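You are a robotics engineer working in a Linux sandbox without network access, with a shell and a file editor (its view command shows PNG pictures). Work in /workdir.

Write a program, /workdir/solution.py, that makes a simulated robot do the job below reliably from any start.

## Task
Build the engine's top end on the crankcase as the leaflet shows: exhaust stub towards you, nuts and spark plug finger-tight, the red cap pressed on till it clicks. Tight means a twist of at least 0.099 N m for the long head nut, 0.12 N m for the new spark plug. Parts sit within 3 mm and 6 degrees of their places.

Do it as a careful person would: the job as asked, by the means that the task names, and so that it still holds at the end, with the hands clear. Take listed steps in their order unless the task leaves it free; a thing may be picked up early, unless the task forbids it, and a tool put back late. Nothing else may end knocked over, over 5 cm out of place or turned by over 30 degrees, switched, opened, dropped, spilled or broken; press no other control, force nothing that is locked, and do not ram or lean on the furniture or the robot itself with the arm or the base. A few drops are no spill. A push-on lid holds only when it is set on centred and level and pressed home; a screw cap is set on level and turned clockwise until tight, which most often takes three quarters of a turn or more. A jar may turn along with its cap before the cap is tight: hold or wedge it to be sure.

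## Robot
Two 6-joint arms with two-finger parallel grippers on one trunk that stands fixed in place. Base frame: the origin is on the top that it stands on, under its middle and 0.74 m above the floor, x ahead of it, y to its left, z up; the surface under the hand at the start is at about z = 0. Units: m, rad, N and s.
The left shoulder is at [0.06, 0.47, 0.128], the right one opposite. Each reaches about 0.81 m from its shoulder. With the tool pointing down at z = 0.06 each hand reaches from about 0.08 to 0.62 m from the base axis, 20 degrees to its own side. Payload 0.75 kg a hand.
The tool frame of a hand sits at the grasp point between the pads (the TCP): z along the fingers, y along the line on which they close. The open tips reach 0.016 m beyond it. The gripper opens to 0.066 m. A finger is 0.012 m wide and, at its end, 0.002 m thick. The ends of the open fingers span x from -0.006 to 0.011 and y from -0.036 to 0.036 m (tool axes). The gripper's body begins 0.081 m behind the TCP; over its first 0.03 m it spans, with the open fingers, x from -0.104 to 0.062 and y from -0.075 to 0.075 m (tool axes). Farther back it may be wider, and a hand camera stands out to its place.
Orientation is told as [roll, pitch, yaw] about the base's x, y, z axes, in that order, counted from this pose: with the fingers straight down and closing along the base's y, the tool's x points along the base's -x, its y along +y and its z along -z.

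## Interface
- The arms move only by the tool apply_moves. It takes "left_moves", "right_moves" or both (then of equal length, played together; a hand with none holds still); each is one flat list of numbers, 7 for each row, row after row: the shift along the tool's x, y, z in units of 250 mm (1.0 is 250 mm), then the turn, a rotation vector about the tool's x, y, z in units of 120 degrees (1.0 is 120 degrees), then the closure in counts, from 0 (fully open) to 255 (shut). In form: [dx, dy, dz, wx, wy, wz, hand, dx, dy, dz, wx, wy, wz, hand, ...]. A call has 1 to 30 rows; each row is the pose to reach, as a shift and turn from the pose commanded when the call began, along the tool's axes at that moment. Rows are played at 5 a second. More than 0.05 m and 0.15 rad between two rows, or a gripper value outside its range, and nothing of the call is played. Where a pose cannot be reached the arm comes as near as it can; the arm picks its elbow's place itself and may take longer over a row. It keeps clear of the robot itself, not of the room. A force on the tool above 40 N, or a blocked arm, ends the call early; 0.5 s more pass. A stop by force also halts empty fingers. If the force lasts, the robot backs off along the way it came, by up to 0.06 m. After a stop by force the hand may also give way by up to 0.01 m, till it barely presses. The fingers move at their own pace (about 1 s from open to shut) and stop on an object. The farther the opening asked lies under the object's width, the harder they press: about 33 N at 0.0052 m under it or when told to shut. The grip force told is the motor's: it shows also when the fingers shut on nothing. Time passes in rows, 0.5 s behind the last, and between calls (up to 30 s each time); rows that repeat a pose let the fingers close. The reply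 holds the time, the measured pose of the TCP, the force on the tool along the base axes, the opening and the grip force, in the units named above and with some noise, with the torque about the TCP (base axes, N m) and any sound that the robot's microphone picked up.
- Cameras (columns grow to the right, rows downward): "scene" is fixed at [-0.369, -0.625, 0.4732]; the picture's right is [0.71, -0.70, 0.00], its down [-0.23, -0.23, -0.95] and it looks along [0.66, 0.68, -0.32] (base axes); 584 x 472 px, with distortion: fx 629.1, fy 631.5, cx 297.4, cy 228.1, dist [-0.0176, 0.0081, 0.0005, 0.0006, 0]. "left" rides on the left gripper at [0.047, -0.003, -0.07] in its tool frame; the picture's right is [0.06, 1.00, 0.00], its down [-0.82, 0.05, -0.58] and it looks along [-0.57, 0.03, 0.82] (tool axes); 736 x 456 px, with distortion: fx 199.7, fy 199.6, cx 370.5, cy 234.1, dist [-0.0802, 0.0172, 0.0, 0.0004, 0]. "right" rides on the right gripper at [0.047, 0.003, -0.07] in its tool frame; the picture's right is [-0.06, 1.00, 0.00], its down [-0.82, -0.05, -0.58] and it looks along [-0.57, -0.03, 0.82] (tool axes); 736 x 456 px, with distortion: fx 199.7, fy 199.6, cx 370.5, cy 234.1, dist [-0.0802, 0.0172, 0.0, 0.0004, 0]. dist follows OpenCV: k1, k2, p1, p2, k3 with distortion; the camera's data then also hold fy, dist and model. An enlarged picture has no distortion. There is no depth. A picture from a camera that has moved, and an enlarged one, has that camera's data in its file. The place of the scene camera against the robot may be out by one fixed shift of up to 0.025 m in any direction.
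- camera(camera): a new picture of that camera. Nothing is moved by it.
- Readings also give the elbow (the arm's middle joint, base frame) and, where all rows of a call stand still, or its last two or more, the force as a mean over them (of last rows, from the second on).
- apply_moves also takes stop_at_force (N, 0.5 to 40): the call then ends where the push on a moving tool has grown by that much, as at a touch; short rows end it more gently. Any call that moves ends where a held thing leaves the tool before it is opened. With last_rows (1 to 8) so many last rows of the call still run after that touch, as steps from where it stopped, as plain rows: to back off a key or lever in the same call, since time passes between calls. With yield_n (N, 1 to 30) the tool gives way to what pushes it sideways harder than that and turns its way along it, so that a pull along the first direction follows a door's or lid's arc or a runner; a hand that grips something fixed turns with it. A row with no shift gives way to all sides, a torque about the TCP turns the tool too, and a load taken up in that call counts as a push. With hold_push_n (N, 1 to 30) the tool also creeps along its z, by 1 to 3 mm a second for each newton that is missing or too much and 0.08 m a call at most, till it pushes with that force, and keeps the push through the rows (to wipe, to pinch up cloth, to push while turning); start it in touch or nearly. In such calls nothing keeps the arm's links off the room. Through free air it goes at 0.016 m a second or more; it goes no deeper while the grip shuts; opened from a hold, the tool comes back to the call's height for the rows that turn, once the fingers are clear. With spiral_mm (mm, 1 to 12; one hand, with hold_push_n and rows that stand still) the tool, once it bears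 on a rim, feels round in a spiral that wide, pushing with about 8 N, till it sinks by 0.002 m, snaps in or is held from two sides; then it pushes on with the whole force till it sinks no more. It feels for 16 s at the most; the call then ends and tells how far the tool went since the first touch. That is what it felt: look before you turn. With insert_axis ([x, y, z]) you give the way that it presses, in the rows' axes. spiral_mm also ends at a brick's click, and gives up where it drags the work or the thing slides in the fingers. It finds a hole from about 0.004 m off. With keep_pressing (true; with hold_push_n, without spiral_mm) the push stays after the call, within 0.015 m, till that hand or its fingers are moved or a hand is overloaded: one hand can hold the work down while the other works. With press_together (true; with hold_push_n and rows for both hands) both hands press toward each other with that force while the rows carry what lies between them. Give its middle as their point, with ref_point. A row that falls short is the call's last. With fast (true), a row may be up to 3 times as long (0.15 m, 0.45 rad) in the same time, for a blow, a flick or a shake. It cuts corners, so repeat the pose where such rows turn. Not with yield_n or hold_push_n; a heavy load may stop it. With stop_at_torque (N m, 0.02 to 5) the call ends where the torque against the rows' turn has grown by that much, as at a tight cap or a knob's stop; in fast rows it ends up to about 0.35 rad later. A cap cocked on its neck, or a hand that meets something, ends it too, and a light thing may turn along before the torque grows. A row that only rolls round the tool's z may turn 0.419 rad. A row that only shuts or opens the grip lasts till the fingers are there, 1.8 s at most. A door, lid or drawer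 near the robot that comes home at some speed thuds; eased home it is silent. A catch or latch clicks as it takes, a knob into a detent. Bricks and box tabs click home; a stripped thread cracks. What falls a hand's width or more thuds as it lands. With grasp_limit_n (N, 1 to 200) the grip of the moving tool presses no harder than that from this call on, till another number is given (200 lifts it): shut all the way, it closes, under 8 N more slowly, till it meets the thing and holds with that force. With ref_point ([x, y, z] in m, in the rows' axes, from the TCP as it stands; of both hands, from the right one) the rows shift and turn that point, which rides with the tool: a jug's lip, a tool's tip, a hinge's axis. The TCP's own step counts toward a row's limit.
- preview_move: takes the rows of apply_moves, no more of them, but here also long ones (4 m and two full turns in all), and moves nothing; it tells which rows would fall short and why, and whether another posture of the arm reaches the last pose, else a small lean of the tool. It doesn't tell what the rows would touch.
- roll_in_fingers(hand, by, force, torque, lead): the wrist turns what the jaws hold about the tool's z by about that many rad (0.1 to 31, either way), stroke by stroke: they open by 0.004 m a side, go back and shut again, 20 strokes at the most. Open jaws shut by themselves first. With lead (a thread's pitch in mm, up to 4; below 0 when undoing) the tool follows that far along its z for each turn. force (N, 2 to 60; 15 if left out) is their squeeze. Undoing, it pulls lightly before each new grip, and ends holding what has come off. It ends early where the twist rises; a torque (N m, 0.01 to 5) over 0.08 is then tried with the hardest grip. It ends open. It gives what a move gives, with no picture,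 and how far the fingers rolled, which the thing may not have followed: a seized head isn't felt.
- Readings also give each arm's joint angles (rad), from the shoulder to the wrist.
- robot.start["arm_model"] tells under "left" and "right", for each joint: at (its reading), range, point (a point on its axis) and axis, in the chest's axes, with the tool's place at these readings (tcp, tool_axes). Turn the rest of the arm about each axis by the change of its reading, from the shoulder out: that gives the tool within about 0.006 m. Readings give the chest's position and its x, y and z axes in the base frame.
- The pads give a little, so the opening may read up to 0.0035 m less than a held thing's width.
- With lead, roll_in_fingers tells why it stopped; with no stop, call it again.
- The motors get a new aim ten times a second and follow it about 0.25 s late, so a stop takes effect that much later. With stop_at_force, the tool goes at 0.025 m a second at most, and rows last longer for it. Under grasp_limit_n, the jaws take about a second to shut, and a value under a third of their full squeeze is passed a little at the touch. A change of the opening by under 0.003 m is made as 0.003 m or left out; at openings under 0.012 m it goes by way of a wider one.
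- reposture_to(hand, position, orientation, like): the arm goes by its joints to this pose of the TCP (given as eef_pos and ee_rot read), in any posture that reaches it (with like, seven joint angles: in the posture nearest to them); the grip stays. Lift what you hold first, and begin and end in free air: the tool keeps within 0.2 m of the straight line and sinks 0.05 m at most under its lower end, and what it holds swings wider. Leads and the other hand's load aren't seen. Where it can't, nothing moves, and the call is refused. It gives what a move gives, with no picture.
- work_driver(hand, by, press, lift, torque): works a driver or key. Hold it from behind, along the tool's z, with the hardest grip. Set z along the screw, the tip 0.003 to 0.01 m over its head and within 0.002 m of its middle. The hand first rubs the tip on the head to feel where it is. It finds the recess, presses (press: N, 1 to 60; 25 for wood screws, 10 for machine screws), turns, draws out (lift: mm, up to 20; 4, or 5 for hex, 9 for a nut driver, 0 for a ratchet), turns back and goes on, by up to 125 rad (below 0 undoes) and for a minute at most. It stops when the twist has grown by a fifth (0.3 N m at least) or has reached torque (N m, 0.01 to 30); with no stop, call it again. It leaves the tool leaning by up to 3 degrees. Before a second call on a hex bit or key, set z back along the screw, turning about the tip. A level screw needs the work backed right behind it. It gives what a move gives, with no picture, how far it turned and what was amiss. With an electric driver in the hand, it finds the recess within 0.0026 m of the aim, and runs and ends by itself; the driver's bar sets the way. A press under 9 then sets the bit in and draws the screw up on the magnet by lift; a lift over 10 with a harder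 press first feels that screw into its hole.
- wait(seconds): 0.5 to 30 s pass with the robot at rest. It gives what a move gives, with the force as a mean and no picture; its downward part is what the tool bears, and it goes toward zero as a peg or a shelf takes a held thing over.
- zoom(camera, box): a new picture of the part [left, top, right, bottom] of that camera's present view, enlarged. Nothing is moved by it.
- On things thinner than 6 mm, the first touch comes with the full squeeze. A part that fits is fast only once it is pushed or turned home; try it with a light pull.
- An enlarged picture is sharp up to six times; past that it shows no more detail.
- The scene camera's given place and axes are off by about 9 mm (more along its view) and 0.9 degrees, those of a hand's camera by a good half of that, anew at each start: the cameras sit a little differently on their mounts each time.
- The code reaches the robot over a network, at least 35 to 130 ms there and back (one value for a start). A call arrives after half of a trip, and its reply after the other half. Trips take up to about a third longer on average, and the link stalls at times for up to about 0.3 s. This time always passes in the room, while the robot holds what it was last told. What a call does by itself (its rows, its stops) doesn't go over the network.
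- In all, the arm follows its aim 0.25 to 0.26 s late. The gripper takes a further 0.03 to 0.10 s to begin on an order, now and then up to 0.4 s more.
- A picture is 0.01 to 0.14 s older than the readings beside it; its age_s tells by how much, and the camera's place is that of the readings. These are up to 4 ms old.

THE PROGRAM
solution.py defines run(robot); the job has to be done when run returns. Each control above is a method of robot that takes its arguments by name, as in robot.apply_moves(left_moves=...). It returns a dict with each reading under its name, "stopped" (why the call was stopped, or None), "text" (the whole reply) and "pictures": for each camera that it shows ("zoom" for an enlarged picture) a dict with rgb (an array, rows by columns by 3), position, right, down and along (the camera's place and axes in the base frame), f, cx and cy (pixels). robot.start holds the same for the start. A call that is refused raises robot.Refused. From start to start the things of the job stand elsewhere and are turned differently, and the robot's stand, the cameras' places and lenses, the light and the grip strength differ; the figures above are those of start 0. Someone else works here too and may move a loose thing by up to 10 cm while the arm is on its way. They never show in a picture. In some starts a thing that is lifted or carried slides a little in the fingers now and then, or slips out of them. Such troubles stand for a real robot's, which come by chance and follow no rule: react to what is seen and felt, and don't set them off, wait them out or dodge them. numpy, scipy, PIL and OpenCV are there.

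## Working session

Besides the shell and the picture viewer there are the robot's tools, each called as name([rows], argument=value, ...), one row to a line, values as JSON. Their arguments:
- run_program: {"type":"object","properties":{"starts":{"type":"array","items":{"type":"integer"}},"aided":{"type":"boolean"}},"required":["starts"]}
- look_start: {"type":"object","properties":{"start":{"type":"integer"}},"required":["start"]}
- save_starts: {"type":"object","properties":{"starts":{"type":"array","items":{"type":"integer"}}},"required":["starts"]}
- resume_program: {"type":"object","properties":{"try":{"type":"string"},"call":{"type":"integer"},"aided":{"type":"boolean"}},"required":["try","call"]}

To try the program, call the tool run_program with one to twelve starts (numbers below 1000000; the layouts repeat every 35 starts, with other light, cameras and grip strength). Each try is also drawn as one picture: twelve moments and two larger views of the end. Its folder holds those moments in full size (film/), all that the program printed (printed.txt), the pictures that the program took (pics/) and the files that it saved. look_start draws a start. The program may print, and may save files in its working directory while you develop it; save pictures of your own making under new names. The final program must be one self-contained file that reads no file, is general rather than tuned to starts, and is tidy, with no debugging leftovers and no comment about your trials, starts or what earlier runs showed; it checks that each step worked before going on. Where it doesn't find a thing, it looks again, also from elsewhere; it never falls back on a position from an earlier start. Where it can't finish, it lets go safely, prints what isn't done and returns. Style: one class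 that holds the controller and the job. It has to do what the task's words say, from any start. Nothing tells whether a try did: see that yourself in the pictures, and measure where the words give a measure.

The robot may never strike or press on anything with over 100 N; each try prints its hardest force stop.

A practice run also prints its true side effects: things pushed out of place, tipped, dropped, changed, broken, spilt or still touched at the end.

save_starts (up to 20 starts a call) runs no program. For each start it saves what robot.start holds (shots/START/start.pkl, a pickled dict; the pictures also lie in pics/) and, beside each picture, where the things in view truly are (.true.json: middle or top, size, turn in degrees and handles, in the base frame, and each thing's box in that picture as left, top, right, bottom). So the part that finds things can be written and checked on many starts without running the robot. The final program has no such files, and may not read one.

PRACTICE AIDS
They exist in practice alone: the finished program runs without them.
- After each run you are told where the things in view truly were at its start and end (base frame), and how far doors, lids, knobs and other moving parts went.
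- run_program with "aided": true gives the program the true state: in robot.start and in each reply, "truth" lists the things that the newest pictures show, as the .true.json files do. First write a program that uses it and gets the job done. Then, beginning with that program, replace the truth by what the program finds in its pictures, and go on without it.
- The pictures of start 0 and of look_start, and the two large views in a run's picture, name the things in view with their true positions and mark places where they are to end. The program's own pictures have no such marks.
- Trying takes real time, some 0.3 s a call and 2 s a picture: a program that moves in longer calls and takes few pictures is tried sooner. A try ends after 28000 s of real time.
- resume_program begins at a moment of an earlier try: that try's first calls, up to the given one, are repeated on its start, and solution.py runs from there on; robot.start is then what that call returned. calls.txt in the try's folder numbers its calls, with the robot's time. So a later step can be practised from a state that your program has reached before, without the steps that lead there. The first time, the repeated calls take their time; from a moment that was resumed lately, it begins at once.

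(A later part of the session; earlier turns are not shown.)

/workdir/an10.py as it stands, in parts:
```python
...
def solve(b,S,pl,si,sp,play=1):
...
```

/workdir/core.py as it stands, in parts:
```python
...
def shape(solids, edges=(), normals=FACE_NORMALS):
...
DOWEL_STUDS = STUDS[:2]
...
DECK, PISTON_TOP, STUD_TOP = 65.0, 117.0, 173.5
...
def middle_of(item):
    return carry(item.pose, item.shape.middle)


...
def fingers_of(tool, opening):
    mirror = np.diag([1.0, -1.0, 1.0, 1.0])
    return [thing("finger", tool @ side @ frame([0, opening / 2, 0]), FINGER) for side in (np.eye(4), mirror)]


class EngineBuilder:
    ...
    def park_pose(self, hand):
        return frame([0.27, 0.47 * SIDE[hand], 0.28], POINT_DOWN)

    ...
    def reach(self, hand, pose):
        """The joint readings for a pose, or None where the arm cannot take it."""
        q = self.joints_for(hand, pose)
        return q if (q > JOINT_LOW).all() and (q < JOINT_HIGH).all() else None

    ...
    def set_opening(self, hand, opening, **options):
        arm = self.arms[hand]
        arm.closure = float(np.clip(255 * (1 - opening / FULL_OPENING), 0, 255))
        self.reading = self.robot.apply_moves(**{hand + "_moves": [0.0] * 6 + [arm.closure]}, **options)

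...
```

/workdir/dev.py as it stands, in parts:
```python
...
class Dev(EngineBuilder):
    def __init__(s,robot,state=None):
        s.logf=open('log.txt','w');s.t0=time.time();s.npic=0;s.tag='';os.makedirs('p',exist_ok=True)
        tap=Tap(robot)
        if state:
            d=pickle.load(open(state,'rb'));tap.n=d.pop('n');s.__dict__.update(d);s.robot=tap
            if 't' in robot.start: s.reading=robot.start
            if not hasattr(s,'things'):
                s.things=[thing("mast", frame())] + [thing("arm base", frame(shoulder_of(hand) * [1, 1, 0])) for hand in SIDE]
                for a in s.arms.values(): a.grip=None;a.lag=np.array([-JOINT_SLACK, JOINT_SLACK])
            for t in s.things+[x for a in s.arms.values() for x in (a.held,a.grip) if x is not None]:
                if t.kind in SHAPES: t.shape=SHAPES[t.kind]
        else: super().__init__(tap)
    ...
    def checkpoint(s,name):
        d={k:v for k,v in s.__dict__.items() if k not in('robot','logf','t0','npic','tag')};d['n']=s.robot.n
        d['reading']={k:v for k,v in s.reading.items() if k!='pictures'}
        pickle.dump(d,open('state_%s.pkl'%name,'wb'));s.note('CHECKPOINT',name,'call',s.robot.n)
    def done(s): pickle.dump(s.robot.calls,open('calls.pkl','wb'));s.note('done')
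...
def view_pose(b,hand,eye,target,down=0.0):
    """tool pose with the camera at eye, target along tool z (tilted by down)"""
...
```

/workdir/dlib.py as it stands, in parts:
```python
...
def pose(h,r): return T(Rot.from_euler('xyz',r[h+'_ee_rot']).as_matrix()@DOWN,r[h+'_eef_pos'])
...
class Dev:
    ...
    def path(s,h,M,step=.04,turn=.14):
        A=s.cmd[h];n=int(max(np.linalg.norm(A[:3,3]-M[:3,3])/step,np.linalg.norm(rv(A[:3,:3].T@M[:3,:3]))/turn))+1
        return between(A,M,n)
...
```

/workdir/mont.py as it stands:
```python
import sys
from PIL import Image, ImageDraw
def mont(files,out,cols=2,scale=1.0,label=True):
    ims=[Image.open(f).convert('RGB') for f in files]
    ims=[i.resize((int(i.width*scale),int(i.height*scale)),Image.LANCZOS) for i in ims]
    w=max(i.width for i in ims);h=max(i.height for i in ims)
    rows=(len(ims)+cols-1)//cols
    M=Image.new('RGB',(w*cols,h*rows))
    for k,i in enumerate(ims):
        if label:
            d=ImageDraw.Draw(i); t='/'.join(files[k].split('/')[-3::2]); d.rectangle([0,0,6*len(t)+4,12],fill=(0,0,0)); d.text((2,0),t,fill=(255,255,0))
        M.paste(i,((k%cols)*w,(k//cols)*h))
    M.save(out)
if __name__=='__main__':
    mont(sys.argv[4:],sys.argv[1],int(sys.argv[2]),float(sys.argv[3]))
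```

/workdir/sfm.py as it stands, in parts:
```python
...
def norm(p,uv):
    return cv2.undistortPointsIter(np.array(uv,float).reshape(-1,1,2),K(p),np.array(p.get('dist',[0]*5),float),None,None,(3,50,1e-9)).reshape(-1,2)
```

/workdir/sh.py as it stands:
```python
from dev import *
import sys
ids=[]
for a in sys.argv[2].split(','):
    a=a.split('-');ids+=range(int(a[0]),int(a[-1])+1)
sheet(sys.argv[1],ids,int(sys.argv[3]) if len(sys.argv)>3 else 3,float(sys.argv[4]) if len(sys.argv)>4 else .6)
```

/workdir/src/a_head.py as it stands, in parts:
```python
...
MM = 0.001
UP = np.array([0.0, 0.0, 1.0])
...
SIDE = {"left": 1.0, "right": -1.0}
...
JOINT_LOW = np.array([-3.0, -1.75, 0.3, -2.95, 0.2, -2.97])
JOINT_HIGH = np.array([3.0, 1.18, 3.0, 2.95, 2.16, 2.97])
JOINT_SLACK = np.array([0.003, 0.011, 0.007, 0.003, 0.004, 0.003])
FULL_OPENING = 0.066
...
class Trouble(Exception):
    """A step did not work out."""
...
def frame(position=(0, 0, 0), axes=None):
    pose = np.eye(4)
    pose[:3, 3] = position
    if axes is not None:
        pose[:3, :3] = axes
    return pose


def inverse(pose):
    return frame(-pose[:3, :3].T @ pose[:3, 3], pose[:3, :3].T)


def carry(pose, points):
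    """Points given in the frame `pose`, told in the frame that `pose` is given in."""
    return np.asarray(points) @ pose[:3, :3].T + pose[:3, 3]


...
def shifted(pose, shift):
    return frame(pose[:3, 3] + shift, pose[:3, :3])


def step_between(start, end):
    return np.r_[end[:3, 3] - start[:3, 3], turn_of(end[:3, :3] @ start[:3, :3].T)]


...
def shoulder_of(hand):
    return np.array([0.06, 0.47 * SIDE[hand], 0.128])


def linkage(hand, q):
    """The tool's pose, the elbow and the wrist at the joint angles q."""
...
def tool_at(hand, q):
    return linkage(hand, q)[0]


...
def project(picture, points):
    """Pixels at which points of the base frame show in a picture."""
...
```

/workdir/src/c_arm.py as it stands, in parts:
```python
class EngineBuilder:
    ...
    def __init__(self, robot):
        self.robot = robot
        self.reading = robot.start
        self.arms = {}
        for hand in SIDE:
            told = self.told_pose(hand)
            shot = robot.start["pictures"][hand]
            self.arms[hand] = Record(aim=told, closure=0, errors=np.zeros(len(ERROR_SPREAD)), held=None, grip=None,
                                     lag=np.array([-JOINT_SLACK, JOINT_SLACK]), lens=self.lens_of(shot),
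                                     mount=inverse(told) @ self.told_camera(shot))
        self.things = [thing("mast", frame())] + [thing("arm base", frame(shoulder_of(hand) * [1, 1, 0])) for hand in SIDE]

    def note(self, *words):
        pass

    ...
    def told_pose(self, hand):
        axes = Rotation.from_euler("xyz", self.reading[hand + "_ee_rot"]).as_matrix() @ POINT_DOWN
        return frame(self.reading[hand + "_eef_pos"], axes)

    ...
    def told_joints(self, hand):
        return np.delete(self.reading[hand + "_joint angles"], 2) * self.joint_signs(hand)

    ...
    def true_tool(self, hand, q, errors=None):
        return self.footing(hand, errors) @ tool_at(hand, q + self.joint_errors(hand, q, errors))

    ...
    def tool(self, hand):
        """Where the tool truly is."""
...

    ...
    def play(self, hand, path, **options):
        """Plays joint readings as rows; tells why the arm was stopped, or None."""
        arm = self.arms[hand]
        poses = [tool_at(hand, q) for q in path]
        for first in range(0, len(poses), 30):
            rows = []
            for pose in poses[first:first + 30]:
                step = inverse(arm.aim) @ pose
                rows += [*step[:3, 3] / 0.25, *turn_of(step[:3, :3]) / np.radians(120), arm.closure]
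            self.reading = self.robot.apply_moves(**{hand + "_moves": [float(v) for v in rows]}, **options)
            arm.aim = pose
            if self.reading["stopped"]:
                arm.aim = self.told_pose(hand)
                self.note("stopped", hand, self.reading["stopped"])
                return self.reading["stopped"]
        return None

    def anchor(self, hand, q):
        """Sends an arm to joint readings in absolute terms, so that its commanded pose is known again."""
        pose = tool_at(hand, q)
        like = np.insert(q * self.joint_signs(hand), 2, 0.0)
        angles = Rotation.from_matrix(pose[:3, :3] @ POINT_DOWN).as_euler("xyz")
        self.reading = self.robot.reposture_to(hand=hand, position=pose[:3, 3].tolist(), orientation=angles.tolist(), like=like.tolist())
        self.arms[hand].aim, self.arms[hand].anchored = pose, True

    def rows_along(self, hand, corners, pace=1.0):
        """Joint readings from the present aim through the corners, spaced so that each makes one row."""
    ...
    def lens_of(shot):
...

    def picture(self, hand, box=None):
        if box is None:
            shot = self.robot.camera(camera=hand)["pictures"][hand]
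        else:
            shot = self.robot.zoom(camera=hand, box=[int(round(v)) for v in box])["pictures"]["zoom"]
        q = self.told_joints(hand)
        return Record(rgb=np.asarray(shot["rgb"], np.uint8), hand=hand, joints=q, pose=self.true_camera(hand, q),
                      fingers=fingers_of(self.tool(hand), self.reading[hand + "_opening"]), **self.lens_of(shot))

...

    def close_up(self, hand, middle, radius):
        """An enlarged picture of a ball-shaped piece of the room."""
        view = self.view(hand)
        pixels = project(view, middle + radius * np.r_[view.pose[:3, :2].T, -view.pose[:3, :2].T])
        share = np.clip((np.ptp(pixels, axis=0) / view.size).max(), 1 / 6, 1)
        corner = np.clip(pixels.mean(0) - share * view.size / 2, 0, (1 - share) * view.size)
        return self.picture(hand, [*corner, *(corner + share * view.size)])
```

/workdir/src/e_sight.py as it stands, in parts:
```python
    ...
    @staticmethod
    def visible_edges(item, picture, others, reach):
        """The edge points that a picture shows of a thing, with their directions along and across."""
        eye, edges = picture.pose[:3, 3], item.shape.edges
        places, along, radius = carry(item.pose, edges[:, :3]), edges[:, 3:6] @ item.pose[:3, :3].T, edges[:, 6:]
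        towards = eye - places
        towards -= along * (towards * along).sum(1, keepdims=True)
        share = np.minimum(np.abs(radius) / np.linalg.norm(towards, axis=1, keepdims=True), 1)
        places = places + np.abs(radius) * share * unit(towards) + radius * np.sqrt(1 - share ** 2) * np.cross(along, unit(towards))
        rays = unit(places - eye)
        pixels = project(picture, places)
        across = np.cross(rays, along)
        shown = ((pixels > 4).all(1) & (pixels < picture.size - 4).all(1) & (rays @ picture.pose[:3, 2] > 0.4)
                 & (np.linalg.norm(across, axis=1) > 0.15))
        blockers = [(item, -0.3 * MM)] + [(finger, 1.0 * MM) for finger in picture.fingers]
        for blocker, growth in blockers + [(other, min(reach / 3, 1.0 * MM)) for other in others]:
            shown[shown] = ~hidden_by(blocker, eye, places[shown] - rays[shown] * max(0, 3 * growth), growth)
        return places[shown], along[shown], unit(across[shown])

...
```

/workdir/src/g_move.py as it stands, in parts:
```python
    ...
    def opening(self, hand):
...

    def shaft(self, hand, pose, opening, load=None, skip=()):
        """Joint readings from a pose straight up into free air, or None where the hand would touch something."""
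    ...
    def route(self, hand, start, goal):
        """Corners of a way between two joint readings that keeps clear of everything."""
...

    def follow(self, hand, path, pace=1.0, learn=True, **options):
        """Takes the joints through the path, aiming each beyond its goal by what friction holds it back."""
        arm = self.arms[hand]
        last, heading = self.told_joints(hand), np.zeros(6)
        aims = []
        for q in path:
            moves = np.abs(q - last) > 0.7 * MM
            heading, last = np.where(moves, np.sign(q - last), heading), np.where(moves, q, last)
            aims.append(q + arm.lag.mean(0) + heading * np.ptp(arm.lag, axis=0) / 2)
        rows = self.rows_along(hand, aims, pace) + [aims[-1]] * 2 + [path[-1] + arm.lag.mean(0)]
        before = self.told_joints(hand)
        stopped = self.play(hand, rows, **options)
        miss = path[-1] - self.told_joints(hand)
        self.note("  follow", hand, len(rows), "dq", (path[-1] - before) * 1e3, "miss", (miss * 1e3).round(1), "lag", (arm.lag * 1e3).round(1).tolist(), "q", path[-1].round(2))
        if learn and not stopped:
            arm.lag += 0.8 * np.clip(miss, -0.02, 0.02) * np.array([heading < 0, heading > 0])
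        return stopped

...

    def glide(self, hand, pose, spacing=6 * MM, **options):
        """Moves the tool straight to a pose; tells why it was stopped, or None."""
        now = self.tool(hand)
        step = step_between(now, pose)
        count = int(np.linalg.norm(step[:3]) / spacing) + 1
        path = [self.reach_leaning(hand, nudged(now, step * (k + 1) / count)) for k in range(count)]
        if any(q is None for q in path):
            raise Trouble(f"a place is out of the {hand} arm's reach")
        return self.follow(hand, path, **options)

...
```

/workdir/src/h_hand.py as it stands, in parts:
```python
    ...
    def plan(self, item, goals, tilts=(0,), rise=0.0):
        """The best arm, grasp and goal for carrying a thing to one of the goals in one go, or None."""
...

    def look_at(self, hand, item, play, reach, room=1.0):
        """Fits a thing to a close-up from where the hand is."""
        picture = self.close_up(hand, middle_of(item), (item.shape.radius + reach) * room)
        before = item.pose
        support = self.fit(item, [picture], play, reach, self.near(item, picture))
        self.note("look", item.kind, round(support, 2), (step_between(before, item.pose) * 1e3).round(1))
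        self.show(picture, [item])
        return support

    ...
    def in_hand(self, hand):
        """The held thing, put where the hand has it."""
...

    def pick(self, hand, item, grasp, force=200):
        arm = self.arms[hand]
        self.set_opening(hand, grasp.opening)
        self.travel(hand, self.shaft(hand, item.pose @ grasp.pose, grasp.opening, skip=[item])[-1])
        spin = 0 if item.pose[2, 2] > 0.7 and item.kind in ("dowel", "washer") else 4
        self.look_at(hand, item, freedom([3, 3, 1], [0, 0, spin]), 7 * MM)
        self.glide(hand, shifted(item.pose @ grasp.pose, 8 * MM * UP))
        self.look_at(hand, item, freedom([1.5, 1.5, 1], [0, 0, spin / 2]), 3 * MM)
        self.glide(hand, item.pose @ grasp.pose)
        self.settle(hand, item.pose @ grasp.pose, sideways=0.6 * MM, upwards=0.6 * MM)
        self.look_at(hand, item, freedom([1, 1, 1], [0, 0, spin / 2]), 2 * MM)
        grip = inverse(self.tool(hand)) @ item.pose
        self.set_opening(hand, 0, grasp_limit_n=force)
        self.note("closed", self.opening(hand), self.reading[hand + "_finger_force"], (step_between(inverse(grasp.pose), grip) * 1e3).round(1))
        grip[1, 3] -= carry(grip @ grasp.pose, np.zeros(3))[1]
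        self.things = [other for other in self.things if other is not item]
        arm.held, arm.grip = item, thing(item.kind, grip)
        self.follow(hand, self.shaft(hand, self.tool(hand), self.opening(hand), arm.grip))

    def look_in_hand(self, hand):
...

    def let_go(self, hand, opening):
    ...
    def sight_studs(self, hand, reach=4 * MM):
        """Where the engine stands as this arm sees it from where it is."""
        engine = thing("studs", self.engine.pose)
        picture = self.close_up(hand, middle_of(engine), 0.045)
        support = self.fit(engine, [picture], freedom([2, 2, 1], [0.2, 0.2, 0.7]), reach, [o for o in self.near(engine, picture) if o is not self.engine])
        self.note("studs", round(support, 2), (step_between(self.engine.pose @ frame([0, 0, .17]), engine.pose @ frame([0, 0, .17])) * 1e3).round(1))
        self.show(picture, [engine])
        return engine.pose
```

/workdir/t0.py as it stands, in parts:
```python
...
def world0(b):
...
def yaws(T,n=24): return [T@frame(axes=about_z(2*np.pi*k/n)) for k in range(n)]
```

View /workdir/v/a.png

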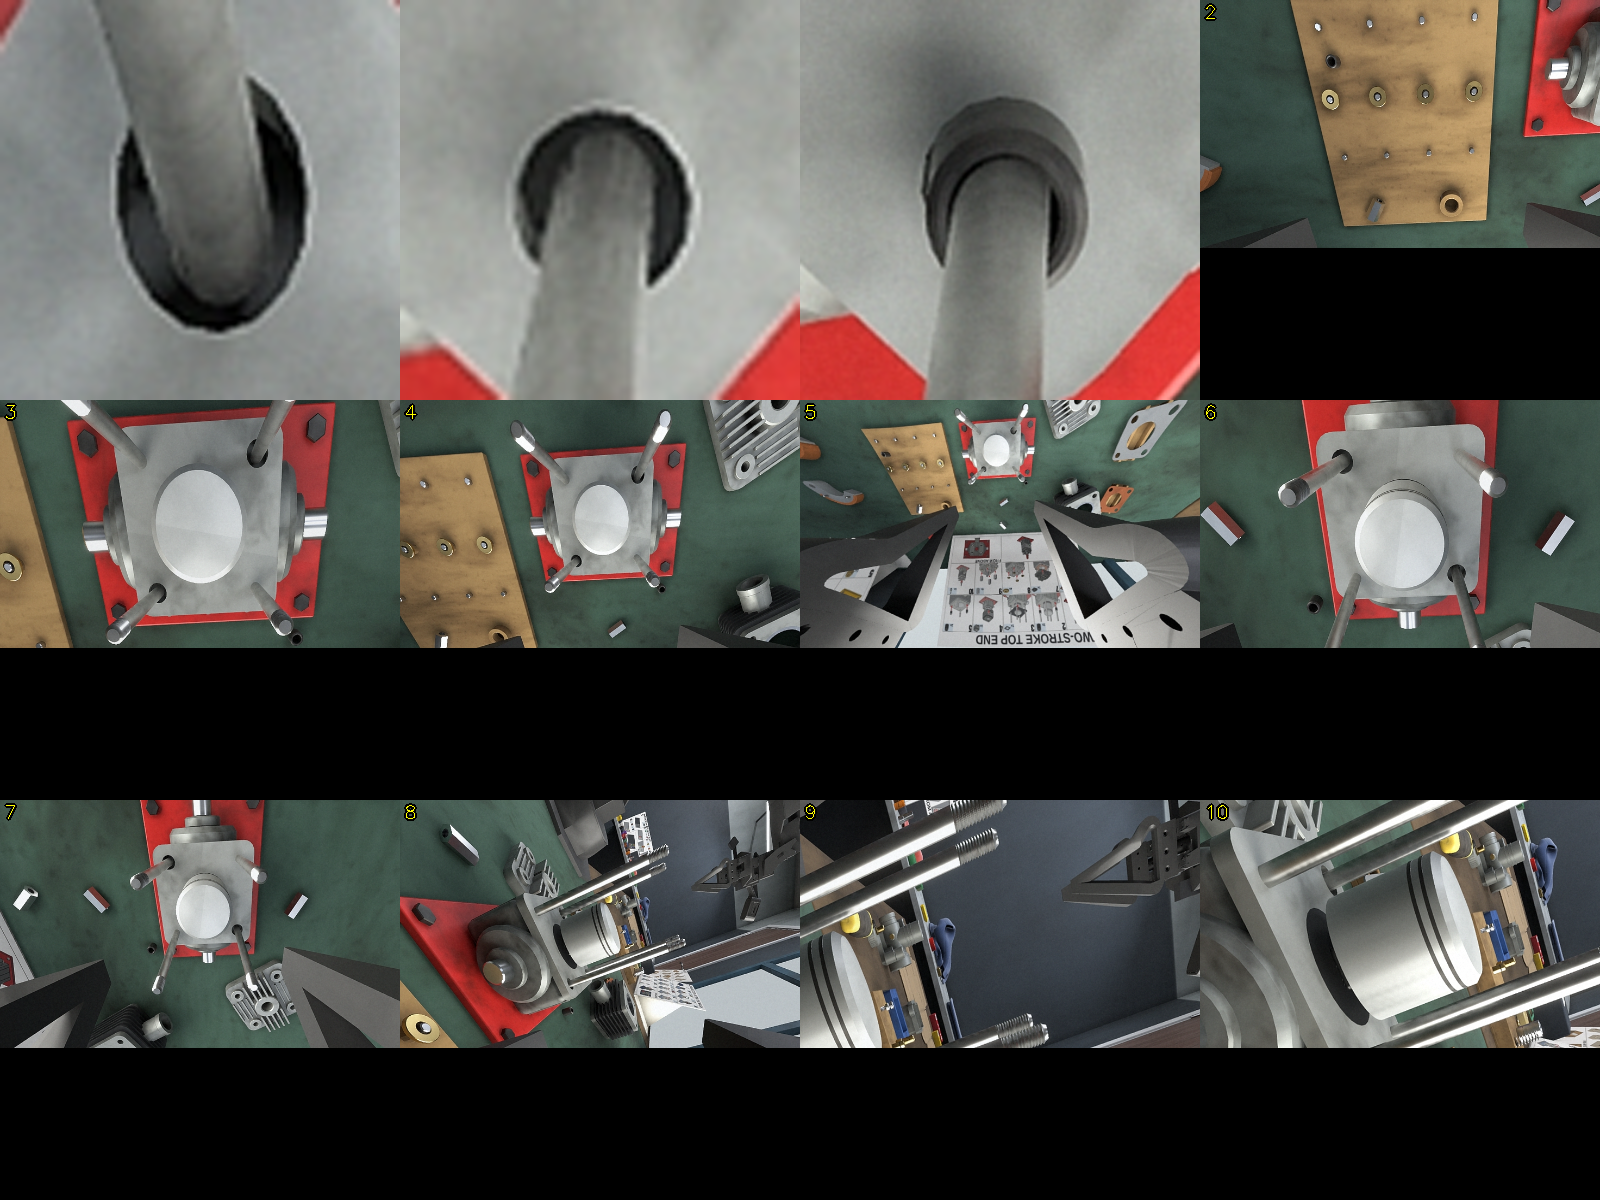

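```bash
cd /workdir; python3 - <<'E'
p='src/g_move.py';s=open(p).read()
a=s.index('    def follow(');b=s.index('    def glide(')
s=s[:a]+'''    def aim_for(self, hand, q, heading):
        """Where joints that move by their heading's sign have to be aimed for friction to leave them at q."""
        outreach = np.linalg.norm((linkage(hand, q)[2] - shoulder_of(hand))[:2])
        band = JOINT_BAND + JOINT_BAND_BY_OUTREACH * outreach + self.arms[hand].lag
        return q + band.mean(0) + heading * (band[1] - band[0]) / 2

    def learn_lag(self, hand, goal, heading):
        miss = goal - self.told_joints(hand)
        self.note("   lag", hand, "head", heading, "miss", (miss * 1e3).round(0), (self.arms[hand].lag * 1e3).round(0).tolist())
        arm = self.arms[hand]
        arm.lag += np.clip(miss, -0.025, 0.025) * np.abs(heading) * (0.4 + 0.2 * np.array([-heading, heading]))

    def follow(self, hand, path, pace=1.0, **options):
        """Takes the joints through a path of readings; tells why they were stopped, or None."""
        last, heading = self.told_joints(hand), np.zeros(6)
        aims = []
        for q in path:
            moves = np.abs(q - last) > 1.5 * MM
            heading, last = np.where(moves, np.sign(q - last), heading), np.where(moves, q, last)
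            aims.append(self.aim_for(hand, q, heading))
        return self.play(hand, self.rows_along(hand, aims, pace), **options)

    def travel(self, hand, goal):
        if self.follow(hand, self.route(hand, self.told_joints(hand), goal)):
            raise Trouble(f"the {hand} arm was stopped on its way")

    def correction(self, hand, pose, point, tolerance):
        """What is amiss with the tool's pose, in tolerances, and the joints' change that mends it with the fewest big joints."""
        q, at = self.told_joints(hand), frame(point)
        now = self.tool(hand) @ at
        miss = step_between(now, pose @ at) / tolerance
        slopes = np.array([step_between(now, self.true_tool(hand, q + d) @ at) / tolerance for d in 1e-4 * np.eye(6)]).T / 1e-4
        for joints in ([3, 4, 5], [0, 3, 4, 5], [0, 2, 3, 4, 5], [0, 1, 2, 3, 4, 5]):
            change = np.zeros(6)
            part = slopes[:, joints]
            change[joints] = np.linalg.solve(part.T @ part + 400 * np.eye(len(joints)), part.T @ miss)
            if np.linalg.norm(slopes @ change - miss) < 0.8:
                break
        return miss, np.clip(q + change, JOINT_LOW, JOINT_HIGH) - q

    def step_joints(self, hand, change, learn=True):
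        heading = np.sign(change) * (np.abs(change) > 1.0 * MM)
        goal = self.told_joints(hand) + change
        self.anchor(hand, self.aim_for(hand, goal, heading))
        if learn:
            self.learn_lag(hand, goal, heading)

    def settle(self, hand, pose, point=(0, 0, 0), sideways=0.5 * MM, upwards=1.0 * MM, tilt=0.012, tries=8):
        """Brings the tool to a pose, minding most where a point of its frame lies; tells what is amiss, in tolerances."""
        tolerance = np.array([sideways, sideways, upwards, tilt, tilt, tilt])
        for attempt in range(tries + 1):
            miss, change = self.correction(hand, pose, point, tolerance)
            self.note("  settle", attempt, (miss * tolerance * 1e3).round(1))
            if np.linalg.norm(miss) < 1.2 + 0.08 * attempt or attempt == tries:
                return np.linalg.norm(miss)
            self.step_joints(hand, change)

'''+s[b:]
open(p,'w').write(s)
p='src/a_head.py';s=open(p).read()
s=s.replace('JOINT_SLACK = np.array([0.003, 0.011, 0.007, 0.003, 0.004, 0.003])','''JOINT_BAND = np.array([[-4, -2, -15, -4.5, -7, -5], [3.5, 10, 7, 3.5, 6, 6]]) * MM
JOINT_BAND_BY_OUTREACH = np.array([[0, -0.092, 0, 0, 0, 0], [0, -0.035, 0, 0, 0, 0]])''')
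open(p,'w').write(s)
p='src/c_arm.py';s=open(p).read()
s=s.replace('lag=np.array([-JOINT_SLACK, JOINT_SLACK])','lag=np.zeros((2, 6))').replace('self.arms[hand].aim, self.arms[hand].anchored = pose, True','self.arms[hand].aim = pose')
s=s.replace('''                arm.aim = self.told_pose(hand)
''','''                arm.aim = tool_at(hand, self.aim_for(hand, self.told_joints(hand), 0))
''')
s=s.replace('''fingers=fingers_of(self.tool(hand), self.reading[hand + "_opening"]), **self.lens_of(shot))''','''fingers=fingers_of(self.tool(hand), self.opening(hand) + 4 * MM * (self.arms[hand].held is not None)),
                      **self.lens_of(shot))''')
s=s.replace('''    def close_up(self, hand, middle, radius):
        """An enlarged picture of a ball-shaped piece of the room."""
        view = self.view(hand)
        pixels = project(view, middle + radius * np.r_[view.pose[:3, :2].T, -view.pose[:3, :2].T])
''','''    def close_up(self, hand, points, margin):
        """An enlarged picture that shows the points and a margin round them."""
        view = self.view(hand)
        pixels = project(view, np.reshape(points, (-1, 1, 3)) + margin * np.r_[view.pose[:3, :2].T, -view.pose[:3, :2].T])
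        pixels = np.clip(pixels.reshape(-1, 2), 0, view.size)
''').replace('corner = np.clip(pixels.mean(0) - share','corner = np.clip((pixels.min(0) + pixels.max(0)) / 2 - share')
open(p,'w').write(s)
p='src/h_hand.py';s=open(p).read()
s=s.replace('self.close_up(hand, middle_of(item), (item.shape.radius + reach) * room)','self.close_up(hand, carry(item.pose, item.shape.points), reach + 1 * MM)').replace(', reach, room=1.0)',', reach)')
s=s.replace('self.close_up(hand, middle_of(engine), 0.045)','self.close_up(hand, carry(engine.pose, engine.shape.points), reach)')
s=s.replace('sideways=0.6 * MM, upwards=0.6 * MM','sideways=0.7 * MM, upwards=0.7 * MM')
open(p,'w').write(s)
p='src/e_sight.py';s=open(p).read()
s=s.replace('(finger, 1.0 * MM) for finger','(finger, 0.5 * MM) for finger')
open(p,'w').write(s)
p='dev.py';s=open(p).read()
s=s.replace('a.lag=np.array([-JOINT_SLACK, JOINT_SLACK])','a.lag=np.zeros((2,6))')
open(p,'w').write(s)
E
./build.sh; cat >> t0.py <<'E'
def thread(b,it,seat,tilts,release,n=24,force=200,entry=STUD_TOP*MM):
    """pick and put on the studs; seat in engine frame"""
    pl=b.plan(it,yaws(b.engine.pose@frame([*seat,release]),n),tilts,rise=entry+.003-release)
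    h=pl.hand;b.pick(h,it,pl.grasp,force);b.look_in_hand(h)
    local=inverse(b.engine.pose)@pl.goal;local[2,3]=entry
    def at(E,dz): return shifted(E@local,dz*UP)@inverse(b.arms[h].grip.pose)
    b.travel(h,b.shaft(h,at(b.engine.pose,.002),b.opening(h),b.arms[h].grip)[-1])
    b.look_in_hand(h);E=b.sight_studs(h);pt=b.arms[h].grip.pose[:3,3]
    b.glide(h,at(E,.004));b.settle(h,at(E,.003),pt)
    E=b.sight_studs(h);b.settle(h,at(E,.0025),pt)
    b.step_joints(h,b.correction(h,at(E,-.007),pt,np.array([.0005,.0005,.001,.012,.012,.012]))[1],False)
    b.note('entered',(b.tool(h)[:3,3]-at(E,-.007)[:3,3])*1e3,b.reading[h+'_ft_force'])
    b.look_in_hand(h)
    b.glide(h,at(E,release-entry));b.note('down',(b.tool(h)[:3,3]-at(E,release-entry)[:3,3])*1e3,b.reading[h+'_ft_force'])
    return h,lambda z:at(E,z-entry)
E
cat > solution.py <<'E'
import sys; sys.path.insert(0,'/workdir')
from t0 import *
def run(robot):
    b=Dev(robot,'/workdir/runs/008_start0/state_calib.pkl');world0(b)
    try:
        for h in SIDE: b.anchor(h,b.told_joints(h))
        h,at=thread(b,b.W['d0'],np.array(DOWEL_STUDS[1])*MM,(-45,-35,35,45),.068)
        for z in (.064,.060,.056,.050,.044):
            b.glide(h,at(z));b.note('press',z,b.in_hand(h).pose[:3,3]*1e3,b.reading[h+'_ft_force'])
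        b.look_in_hand(h);b.picture(h);b.glide(h,b.tool(h));b.let_go(h,.018);b.close_up(h,carry(b.engine.pose,[.028,-.028,.068]),.015);b.checkpoint('d0')
    except Exception: b.note(traceback.format_exc())
    b.done()
E
```

```text
(no output)
```

resume_program(try="008_start0", call=64)

```text
start 0: the program ran to its end; ended at 132 s after 37 calls; force stops 0; side effects: none; picture: runs/014_start0/film.png
truly, at the start (base frame, m): grey base gasket middle [0.278, 0.267, 0.016], turned -87.0 degrees; copper head gasket middle [0.417, 0.292, 0.016], turned -96.0 degrees; black cylinder barrel middle [0.407, 0.161, 0.035], turned -60.0 degrees; finned cylinder head middle [0.221, 0.113, 0.015], turned 30.0 degrees; hollow dowel middle [0.28, -0.286, 0.016], turned -11.0 degrees; thick washer middle [0.308, -0.162, 0.021], turned -90.0 degrees; hollow dowel middle [0.507, -0.248, 0.007], turned -25.0 degrees; thick washer middle [0.308, -0.206, 0.021], turned -90.0 degrees; hollow dowel middle [0.149, -0.197, 0.007], turned 147.0 degrees; thick washer middle [0.308, -0.25, 0.021], turned -90.0 degrees; thick washer middle [0.308, -0.294, 0.021], turned -90.0 degrees; long head nut middle [0.196, -0.006, 0.007], turned 144.0 degrees; long head nut middle [0.416, -0.022, 0.007], turned -150.0 degrees; long head nut middle [0.418, -0.271, 0.016], turned -54.0 degrees; long head nut middle [0.494, -0.027, 0.007], turned 122.0 degrees; new spark plug middle [0.171, -0.117, 0.01], turned 60.0 degrees
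truly, at the end (base frame, m): grey base gasket middle [0.278, 0.267, 0.016], turned -87.0 degrees; copper head gasket middle [0.417, 0.292, 0.016], turned -96.0 degrees; black cylinder barrel middle [0.407, 0.161, 0.035], turned -60.0 degrees; finned cylinder head middle [0.221, 0.113, 0.015], turned 30.0 degrees; hollow dowel middle [0.28, -0.286, 0.016], turned -11.0 degrees; thick washer middle [0.308, -0.162, 0.021], turned -90.0 degrees; hollow dowel middle [0.507, -0.248, 0.007], turned -25.0 degrees; thick washer middle [0.308, -0.206, 0.021], turned -90.0 degrees; hollow dowel middle [0.323, -0.058, 0.072], turned 85.0 degrees; thick washer middle [0.308, -0.25, 0.021], turned -90.0 degrees; hollow dowel middle [0.365, 0.035, 0.007], turned -58.0 degrees; thick washer middle [0.308, -0.294, 0.021], turned -90.0 degrees; long head nut middle [0.196, -0.006, 0.007], turned 144.0 degrees; long head nut middle [0.416, -0.022, 0.007], turned -150.0 degrees; long head nut middle [0.418, -0.271, 0.016], turned -54.0 degrees; long head nut middle [0.494, -0.027, 0.007], turned 122.0 degrees
```

```bash
cd /workdir; cut -c1-170 runs/014_start0/log.txt; python3 sh.py 014_start0 1-12 4 .55
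```

```text
[66 1s cpu1 p0] plan dowel right 2.22 384 [ 0.8696  0.1216  2.3406  0.7108  0.9258 -2.2551] [ 0.8192  0.3172  1.7453  0.6564  0.825  -1.3955]
[69 7s cpu1 p1] look dowel 0.76 [-1.6  2.2  0.1  0.   0.   0. ]
[71 8s cpu1 p2] look dowel 0.75 [ 0.2 -0.5 -0.1  0.   0.   0. ]
[72 9s cpu1 p2]   settle 0 [-0.6  0.6  0.6  1.4  6.6 -5.5]
[73 10s cpu1 p2]    lag right head [0. 0. 0. 1. 1. 1.] miss [ 0.  0.  0.  3. -0. -3.] [[0.0, 0.0, 0.0, 0.0, 0.0, 0.0], [0.0, 0.0, 0.0, 0.0, 0.0, 0.0]]
[73 10s cpu1 p2]   settle 1 [ 0.   0.4  0.2  3.3  1.1 -0.4]
[74 10s cpu1 p3] look dowel 0.69 [ 0.1 -0.3 -0.3  0.   0.   0. ]
[75 11s cpu1 p3] closed 0.0086 32.7 [ 0.  -0.2  0.1  2.1 -2.6 -1. ]
[77 14s cpu1 p4] look dowel 0.78 [ -0.1  -0.6  -0.5 -18.7 -33.3   0.3]
[79 18s cpu1 p5] look dowel 0.79 [  0.    0.1  -0.1 -14.7 -10.4   0.1]
[80 19s cpu1 p6] studs 0.59 [-1.2 -0.7  1.7  0.2 -0.6 -0.3]
[81 20s cpu1 p6]   settle 0 [-0.4  1.1  1.4  4.2 -0.3 -0.2]
[82 21s cpu1 p6]    lag right head [ 0.  0.  0.  1. -1. -1.] miss [ 0.  0.  0.  0.  2. -2.] [[0.0, 0.0, 0.0, 1.0, -0.0, -1.0], [0.0, 0.0, 0.0, 2.0, -0.0, -2.0]]
[82 21s cpu1 p6]   settle 1 [-0.4 -0.2  0.5 -2.9 -1.5  1.8]
[83 22s cpu1 p7] studs 0.61 [-1.4 -0.3  0.3  0.3  1.   0.9]
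[83 22s cpu1 p7]   settle 0 [-0.6  0.2 -1.4 -2.8  0.1  2.9]
[84 23s cpu1 p7]    lag right head [ 1.  0.  0. -1. -1.  1.] miss [-0.  0.  0.  4.  1.  1.] [[0.0, 0.0, 0.0, 1.0, 1.0, -1.0], [0.0, 0.0, 0.0, 2.0, 0.0, -2.0]]
[84 23s cpu1 p7]   settle 1 [-0.5  0.4 -0.   6.2  8.9  1.1]
[85 24s cpu1 p7]    lag right head [0. 0. 0. 1. 0. 1.] miss [  0.   0.   0.   4.   1. -10.] [[-0.0, 0.0, 0.0, 3.0, 2.0, -1.0], [-0.0, 0.0, 0.0, 3.0, 0.0, -1.0]]
[85 24s cpu1 p7]   settle 2 [-0.4  0.4 -0.   8.1  1.8 10.6]
[86 25s cpu1 p7]    lag right head [ 0.  0.  0.  1.  0. -1.] miss [ 0.  0.  0. -4.  1.  4.] [[-0.0, 0.0, 0.0, 4.0, 2.0, -3.0], [-0.0, 0.0, 0.0, 5.0, 0.0, -8.0]]
[86 25s cpu1 p7]   settle 3 [ 0.2 -0.5 -0.8  1.   5.2  0.8]
[87 26s cpu1 p7]    lag right head [ 0.  0.  0. -1.  0.  1.] miss [ 0.  0.  0. -0. -0.  3.] [[-0.0, 0.0, 0.0, 3.0, 2.0, -1.0], [-0.0, 0.0, 0.0, 3.0, 0.0, -7.0]]
[87 26s cpu1 p7]   settle 4 [ 0.1 -0.  -0.4  3.6  6.6 -0.3]
[88 26s cpu1 p7] entered [0.222 0.015 1.667] [2.4, 3.1, 6.4]
[89 27s cpu1 p8] look dowel 0.8 [-0.1  0.3 -0.1  6.3 -0.  -0. ]
[90 33s cpu1 p8] down [0.2983 0.2917 0.7643] [3.4, 3.4, 6.3]
[91 35s cpu1 p8] press 0.064 [316.6464 -57.4628  65.442 ] [5.1, 3.4, 8.5]
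[92 36s cpu1 p8] press 0.06 [317.1286 -57.113   64.5536] [1.0, -1.3, 10.8]
[93 37s cpu1 p8] press 0.056 [316.6722 -56.9018  63.9207] [0.9, -2.6, 14.2]
[94 38s cpu1 p8] press 0.05 [317.3742 -57.1238  63.2257] [-1.4, -4.7, 18.6]
[95 40s cpu1 p8] press 0.044 [316.7215 -56.2479  63.0214] [-0.4, -10.6, 29.0]
[96 41s cpu1 p9] look dowel 0.71 [-0.6  1.9  2.2 11.3  3.2  0.1]
[101 49s cpu2 p11] CHECKPOINT d0 call 101
[101 49s cpu2 p11] done
```

View /workdir/v/a.png

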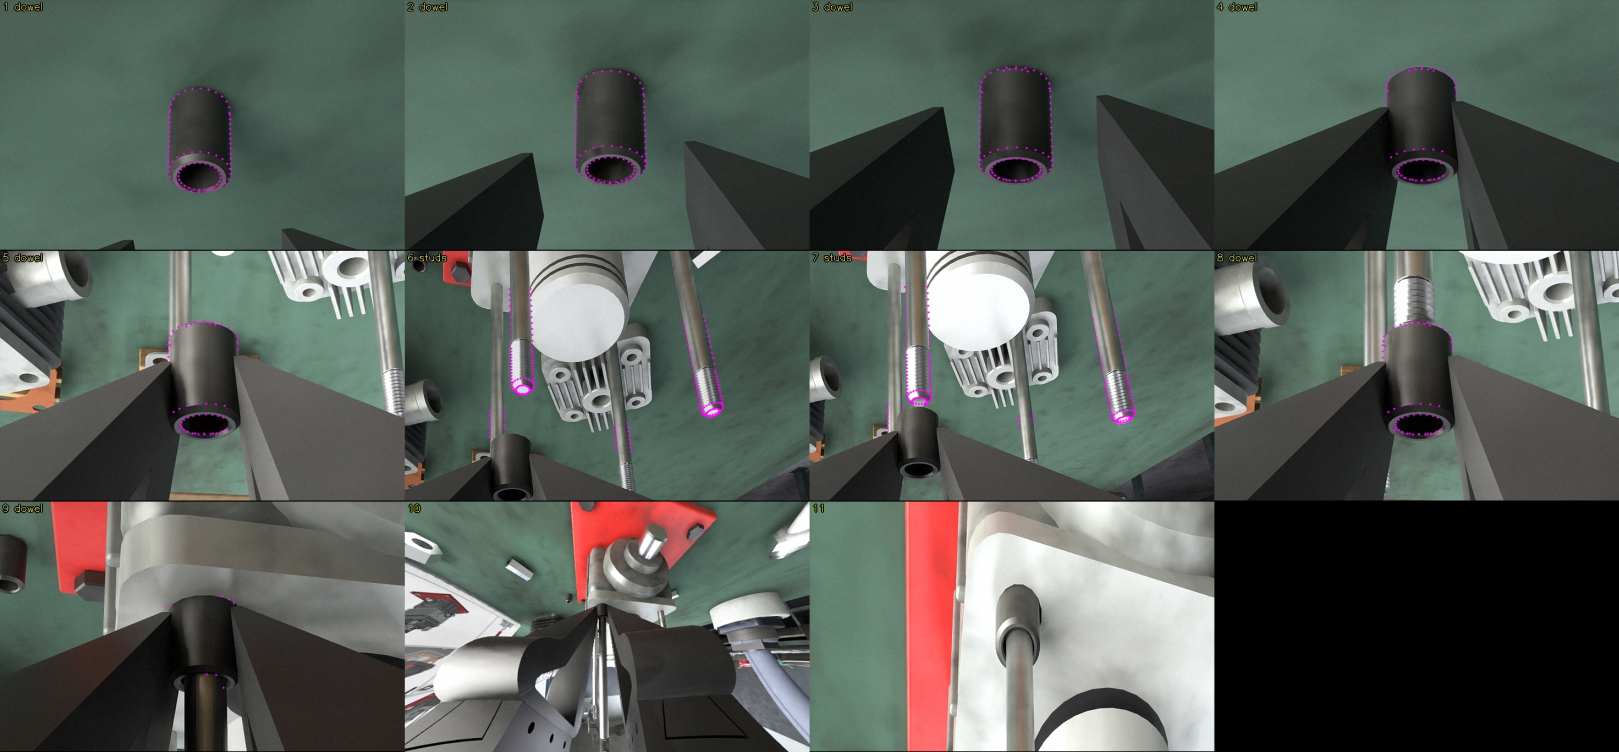

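```bash
cd /workdir; python3 -c "
from PIL import Image
for i in range(3): print(Image.open(f'v/l{i}.png').size)"; ls runs/00[1456]*/pics | wc -l; python3 mont.py v/a.png 3 0.5 v/l0.png v/l1.png v/l2.png
```

```text
(1650, 1464)
(1650, 1464)
(1650, 1464)
913
```

View /workdir/v/l0.png

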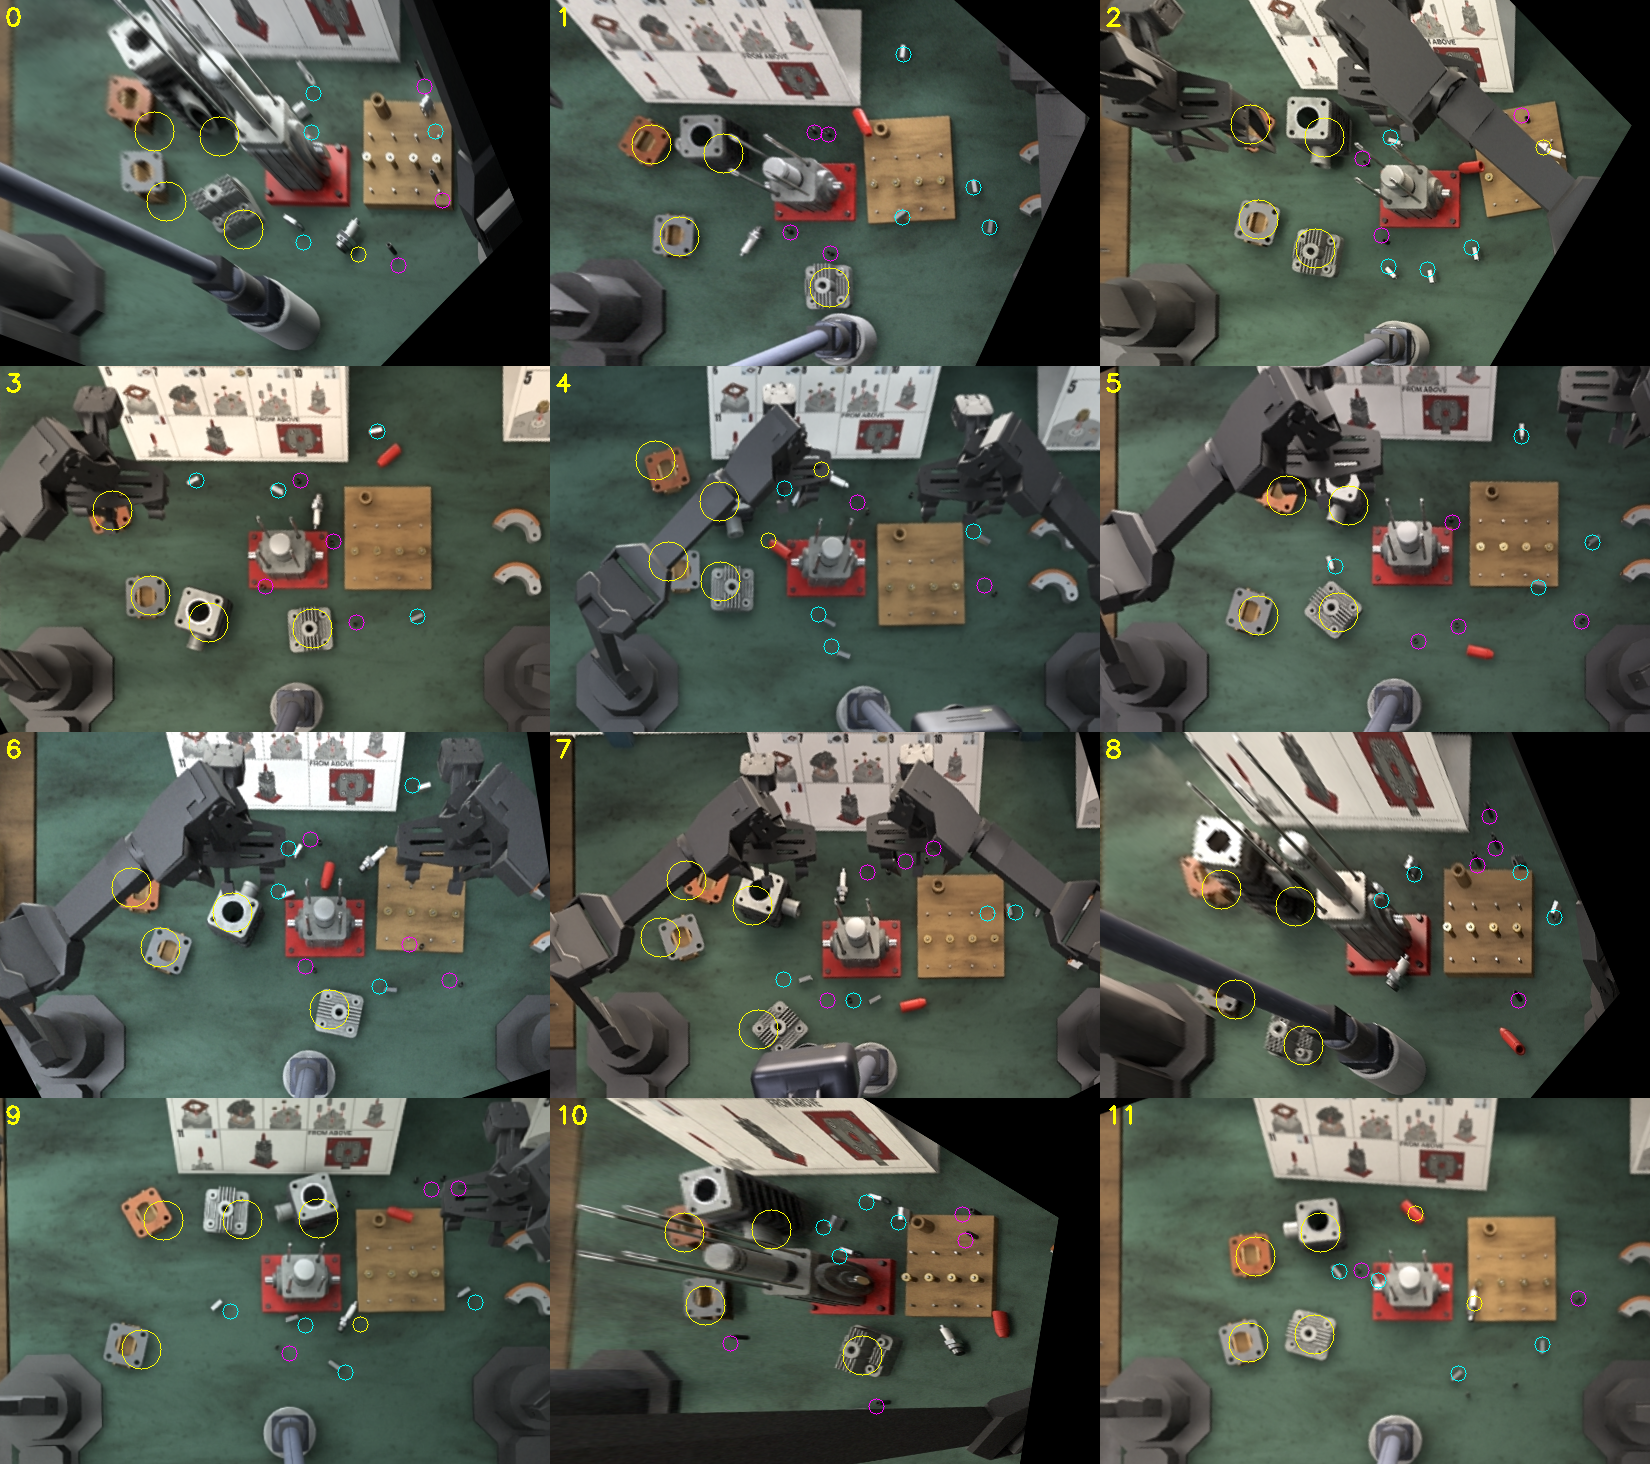

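```bash
cd /workdir; cat > solution.py <<'E'
import sys; sys.path.insert(0,'/workdir')
from t0 import *
def run(robot):
    b=Dev(robot,'/workdir/runs/014_start0/state_d0.pkl');h='right';b.reading=robot.start;b.robot.n=91
    try:
        b.arms[h].aim=tool_at(h,b.aim_for(h,b.told_joints(h),0));b.arms[h].closure=255.
        T=b.tool(h);b.note(T[:3,3])
        ax=T[:3,:3].T@-UP
        b.reading=b.robot.apply_moves(right_moves=[0,0,0,0,0,0,255.]*5,hold_push_n=20,spiral_mm=2,insert_axis=ax.tolist())
        b.note((b.tool(h)[:3,3]-T[:3,3])*1e3,b.reading[h+'_ft_force'])
        b.anchor(h,b.aim_for(h,b.told_joints(h),0));b.set_opening(h,.018)
        b.follow(h,b.shaft(h,b.tool(h),.018,skip=[b.W['d0']]));b.set_opening(h,.066)
        b.close_up(h,carry(b.engine.pose,[.028,-.028,.068]),.01)
        b.travel(h,b.reach(h,b.park_pose(h)))
        L=b.W['leaflet'].pose
        def P(u,v): return carry(L,[-.1+v*.5,u,v*.866])
        h='left';c,T=view_pose(b,h,[.42,.08,.24],P(0,.18),.5);b.note(c);b.travel(h,b.reach(h,T))
        for u,v in ((.08,.225),(0,.225),(-.08,.225),(-.16,.225),(.16,.14),(.08,.14),(-.08,.14),(-.16,.14),(.16,.05),(.03,.05)): b.close_up(h,P(u,v),.04)
    except Exception: b.note(traceback.format_exc())
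    b.done()
E
```

```text
(no output)
```

resume_program(try="014_start0", call=91)

```text
start 0: the program ran to its end; ended at 155 s after 18 calls; force stops 0; side effects: none; picture: runs/015_start0/film.png
truly, at the start (base frame, m): grey base gasket middle [0.278, 0.267, 0.016], turned -87.0 degrees; copper head gasket middle [0.417, 0.292, 0.016], turned -96.0 degrees; black cylinder barrel middle [0.407, 0.161, 0.035], turned -60.0 degrees; finned cylinder head middle [0.221, 0.113, 0.015], turned 30.0 degrees; hollow dowel middle [0.28, -0.286, 0.016], turned -11.0 degrees; thick washer middle [0.308, -0.162, 0.021], turned -90.0 degrees; hollow dowel middle [0.507, -0.248, 0.007], turned -25.0 degrees; thick washer middle [0.308, -0.206, 0.021], turned -90.0 degrees; hollow dowel middle [0.149, -0.197, 0.007], turned 147.0 degrees; thick washer middle [0.308, -0.25, 0.021], turned -90.0 degrees; thick washer middle [0.308, -0.294, 0.021], turned -90.0 degrees; long head nut middle [0.196, -0.006, 0.007], turned 144.0 degrees; long head nut middle [0.416, -0.022, 0.007], turned -150.0 degrees; long head nut middle [0.418, -0.271, 0.016], turned -54.0 degrees; long head nut middle [0.494, -0.027, 0.007], turned 122.0 degrees; new spark plug middle [0.171, -0.117, 0.01], turned 60.0 degrees
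truly, at the end (base frame, m): grey base gasket middle [0.278, 0.267, 0.016], turned -87.0 degrees; copper head gasket middle [0.417, 0.292, 0.016], turned -96.0 degrees; black cylinder barrel middle [0.407, 0.161, 0.035], turned -60.0 degrees; finned cylinder head middle [0.221, 0.113, 0.015], turned 30.0 degrees; hollow dowel middle [0.28, -0.286, 0.016], turned -11.0 degrees; thick washer middle [0.308, -0.162, 0.021], turned -90.0 degrees; hollow dowel middle [0.507, -0.248, 0.007], turned -25.0 degrees; thick washer middle [0.308, -0.206, 0.021], turned -90.0 degrees; hollow dowel middle [0.323, -0.058, 0.071], turned 84.0 degrees; thick washer middle [0.308, -0.25, 0.021], turned -90.0 degrees; hollow dowel middle [0.365, 0.035, 0.007], turned -58.0 degrees; thick washer middle [0.308, -0.294, 0.021], turned -90.0 degrees; long head nut middle [0.196, -0.006, 0.007], turned 144.0 degrees; long head nut middle [0.416, -0.022, 0.007], turned -150.0 degrees; long head nut middle [0.418, -0.271, 0.016], turned -54.0 degrees; long head nut middle [0.494, -0.027, 0.007], turned 122.0 degrees
```

```bash
cd /workdir; cut -c1-170 runs/015_start0/log.txt; head -3 runs/015_start0/calls_full.txt | cut -c1-600;  python3 sh.py 015_start0 1-11 3 .72
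```

```text
[91 0s cpu0 p0] [ 0.3187 -0.063   0.0876]
[92 19s cpu0 p0] [ 0.6936  0.7844 -1.9323] [3.3, -0.7, 17.6]
[98 27s cpu1 p1] 0.00015894481640786433
[109 37s cpu1 p11] done
92 apply_moves {'hold_push_n': 20, 'spiral_mm': 2, 'insert_axis': [0.6154683586731016, -0.009369571526728206, 0.7881059006260797]} 138.9 ['the right tool went since the first touch: [0.0002, 0.0008, -0.0024]']
93 reposture_to {'hand': 'right', 'position': [0.3239947329725404, -0.05772773677466969, 0.09351914894248486], 'orientation': [-0.05869701705731589, -0.6529286522701284, 1.8421597922326018], 'like': [0.7976379322255773, 0.2989395275527012, 0.0, 1.776, 0.7581915859593061, 0.8035047627369462, -1.493072007493042]} 139.7 []
94 apply_moves {} 140.7 []
```

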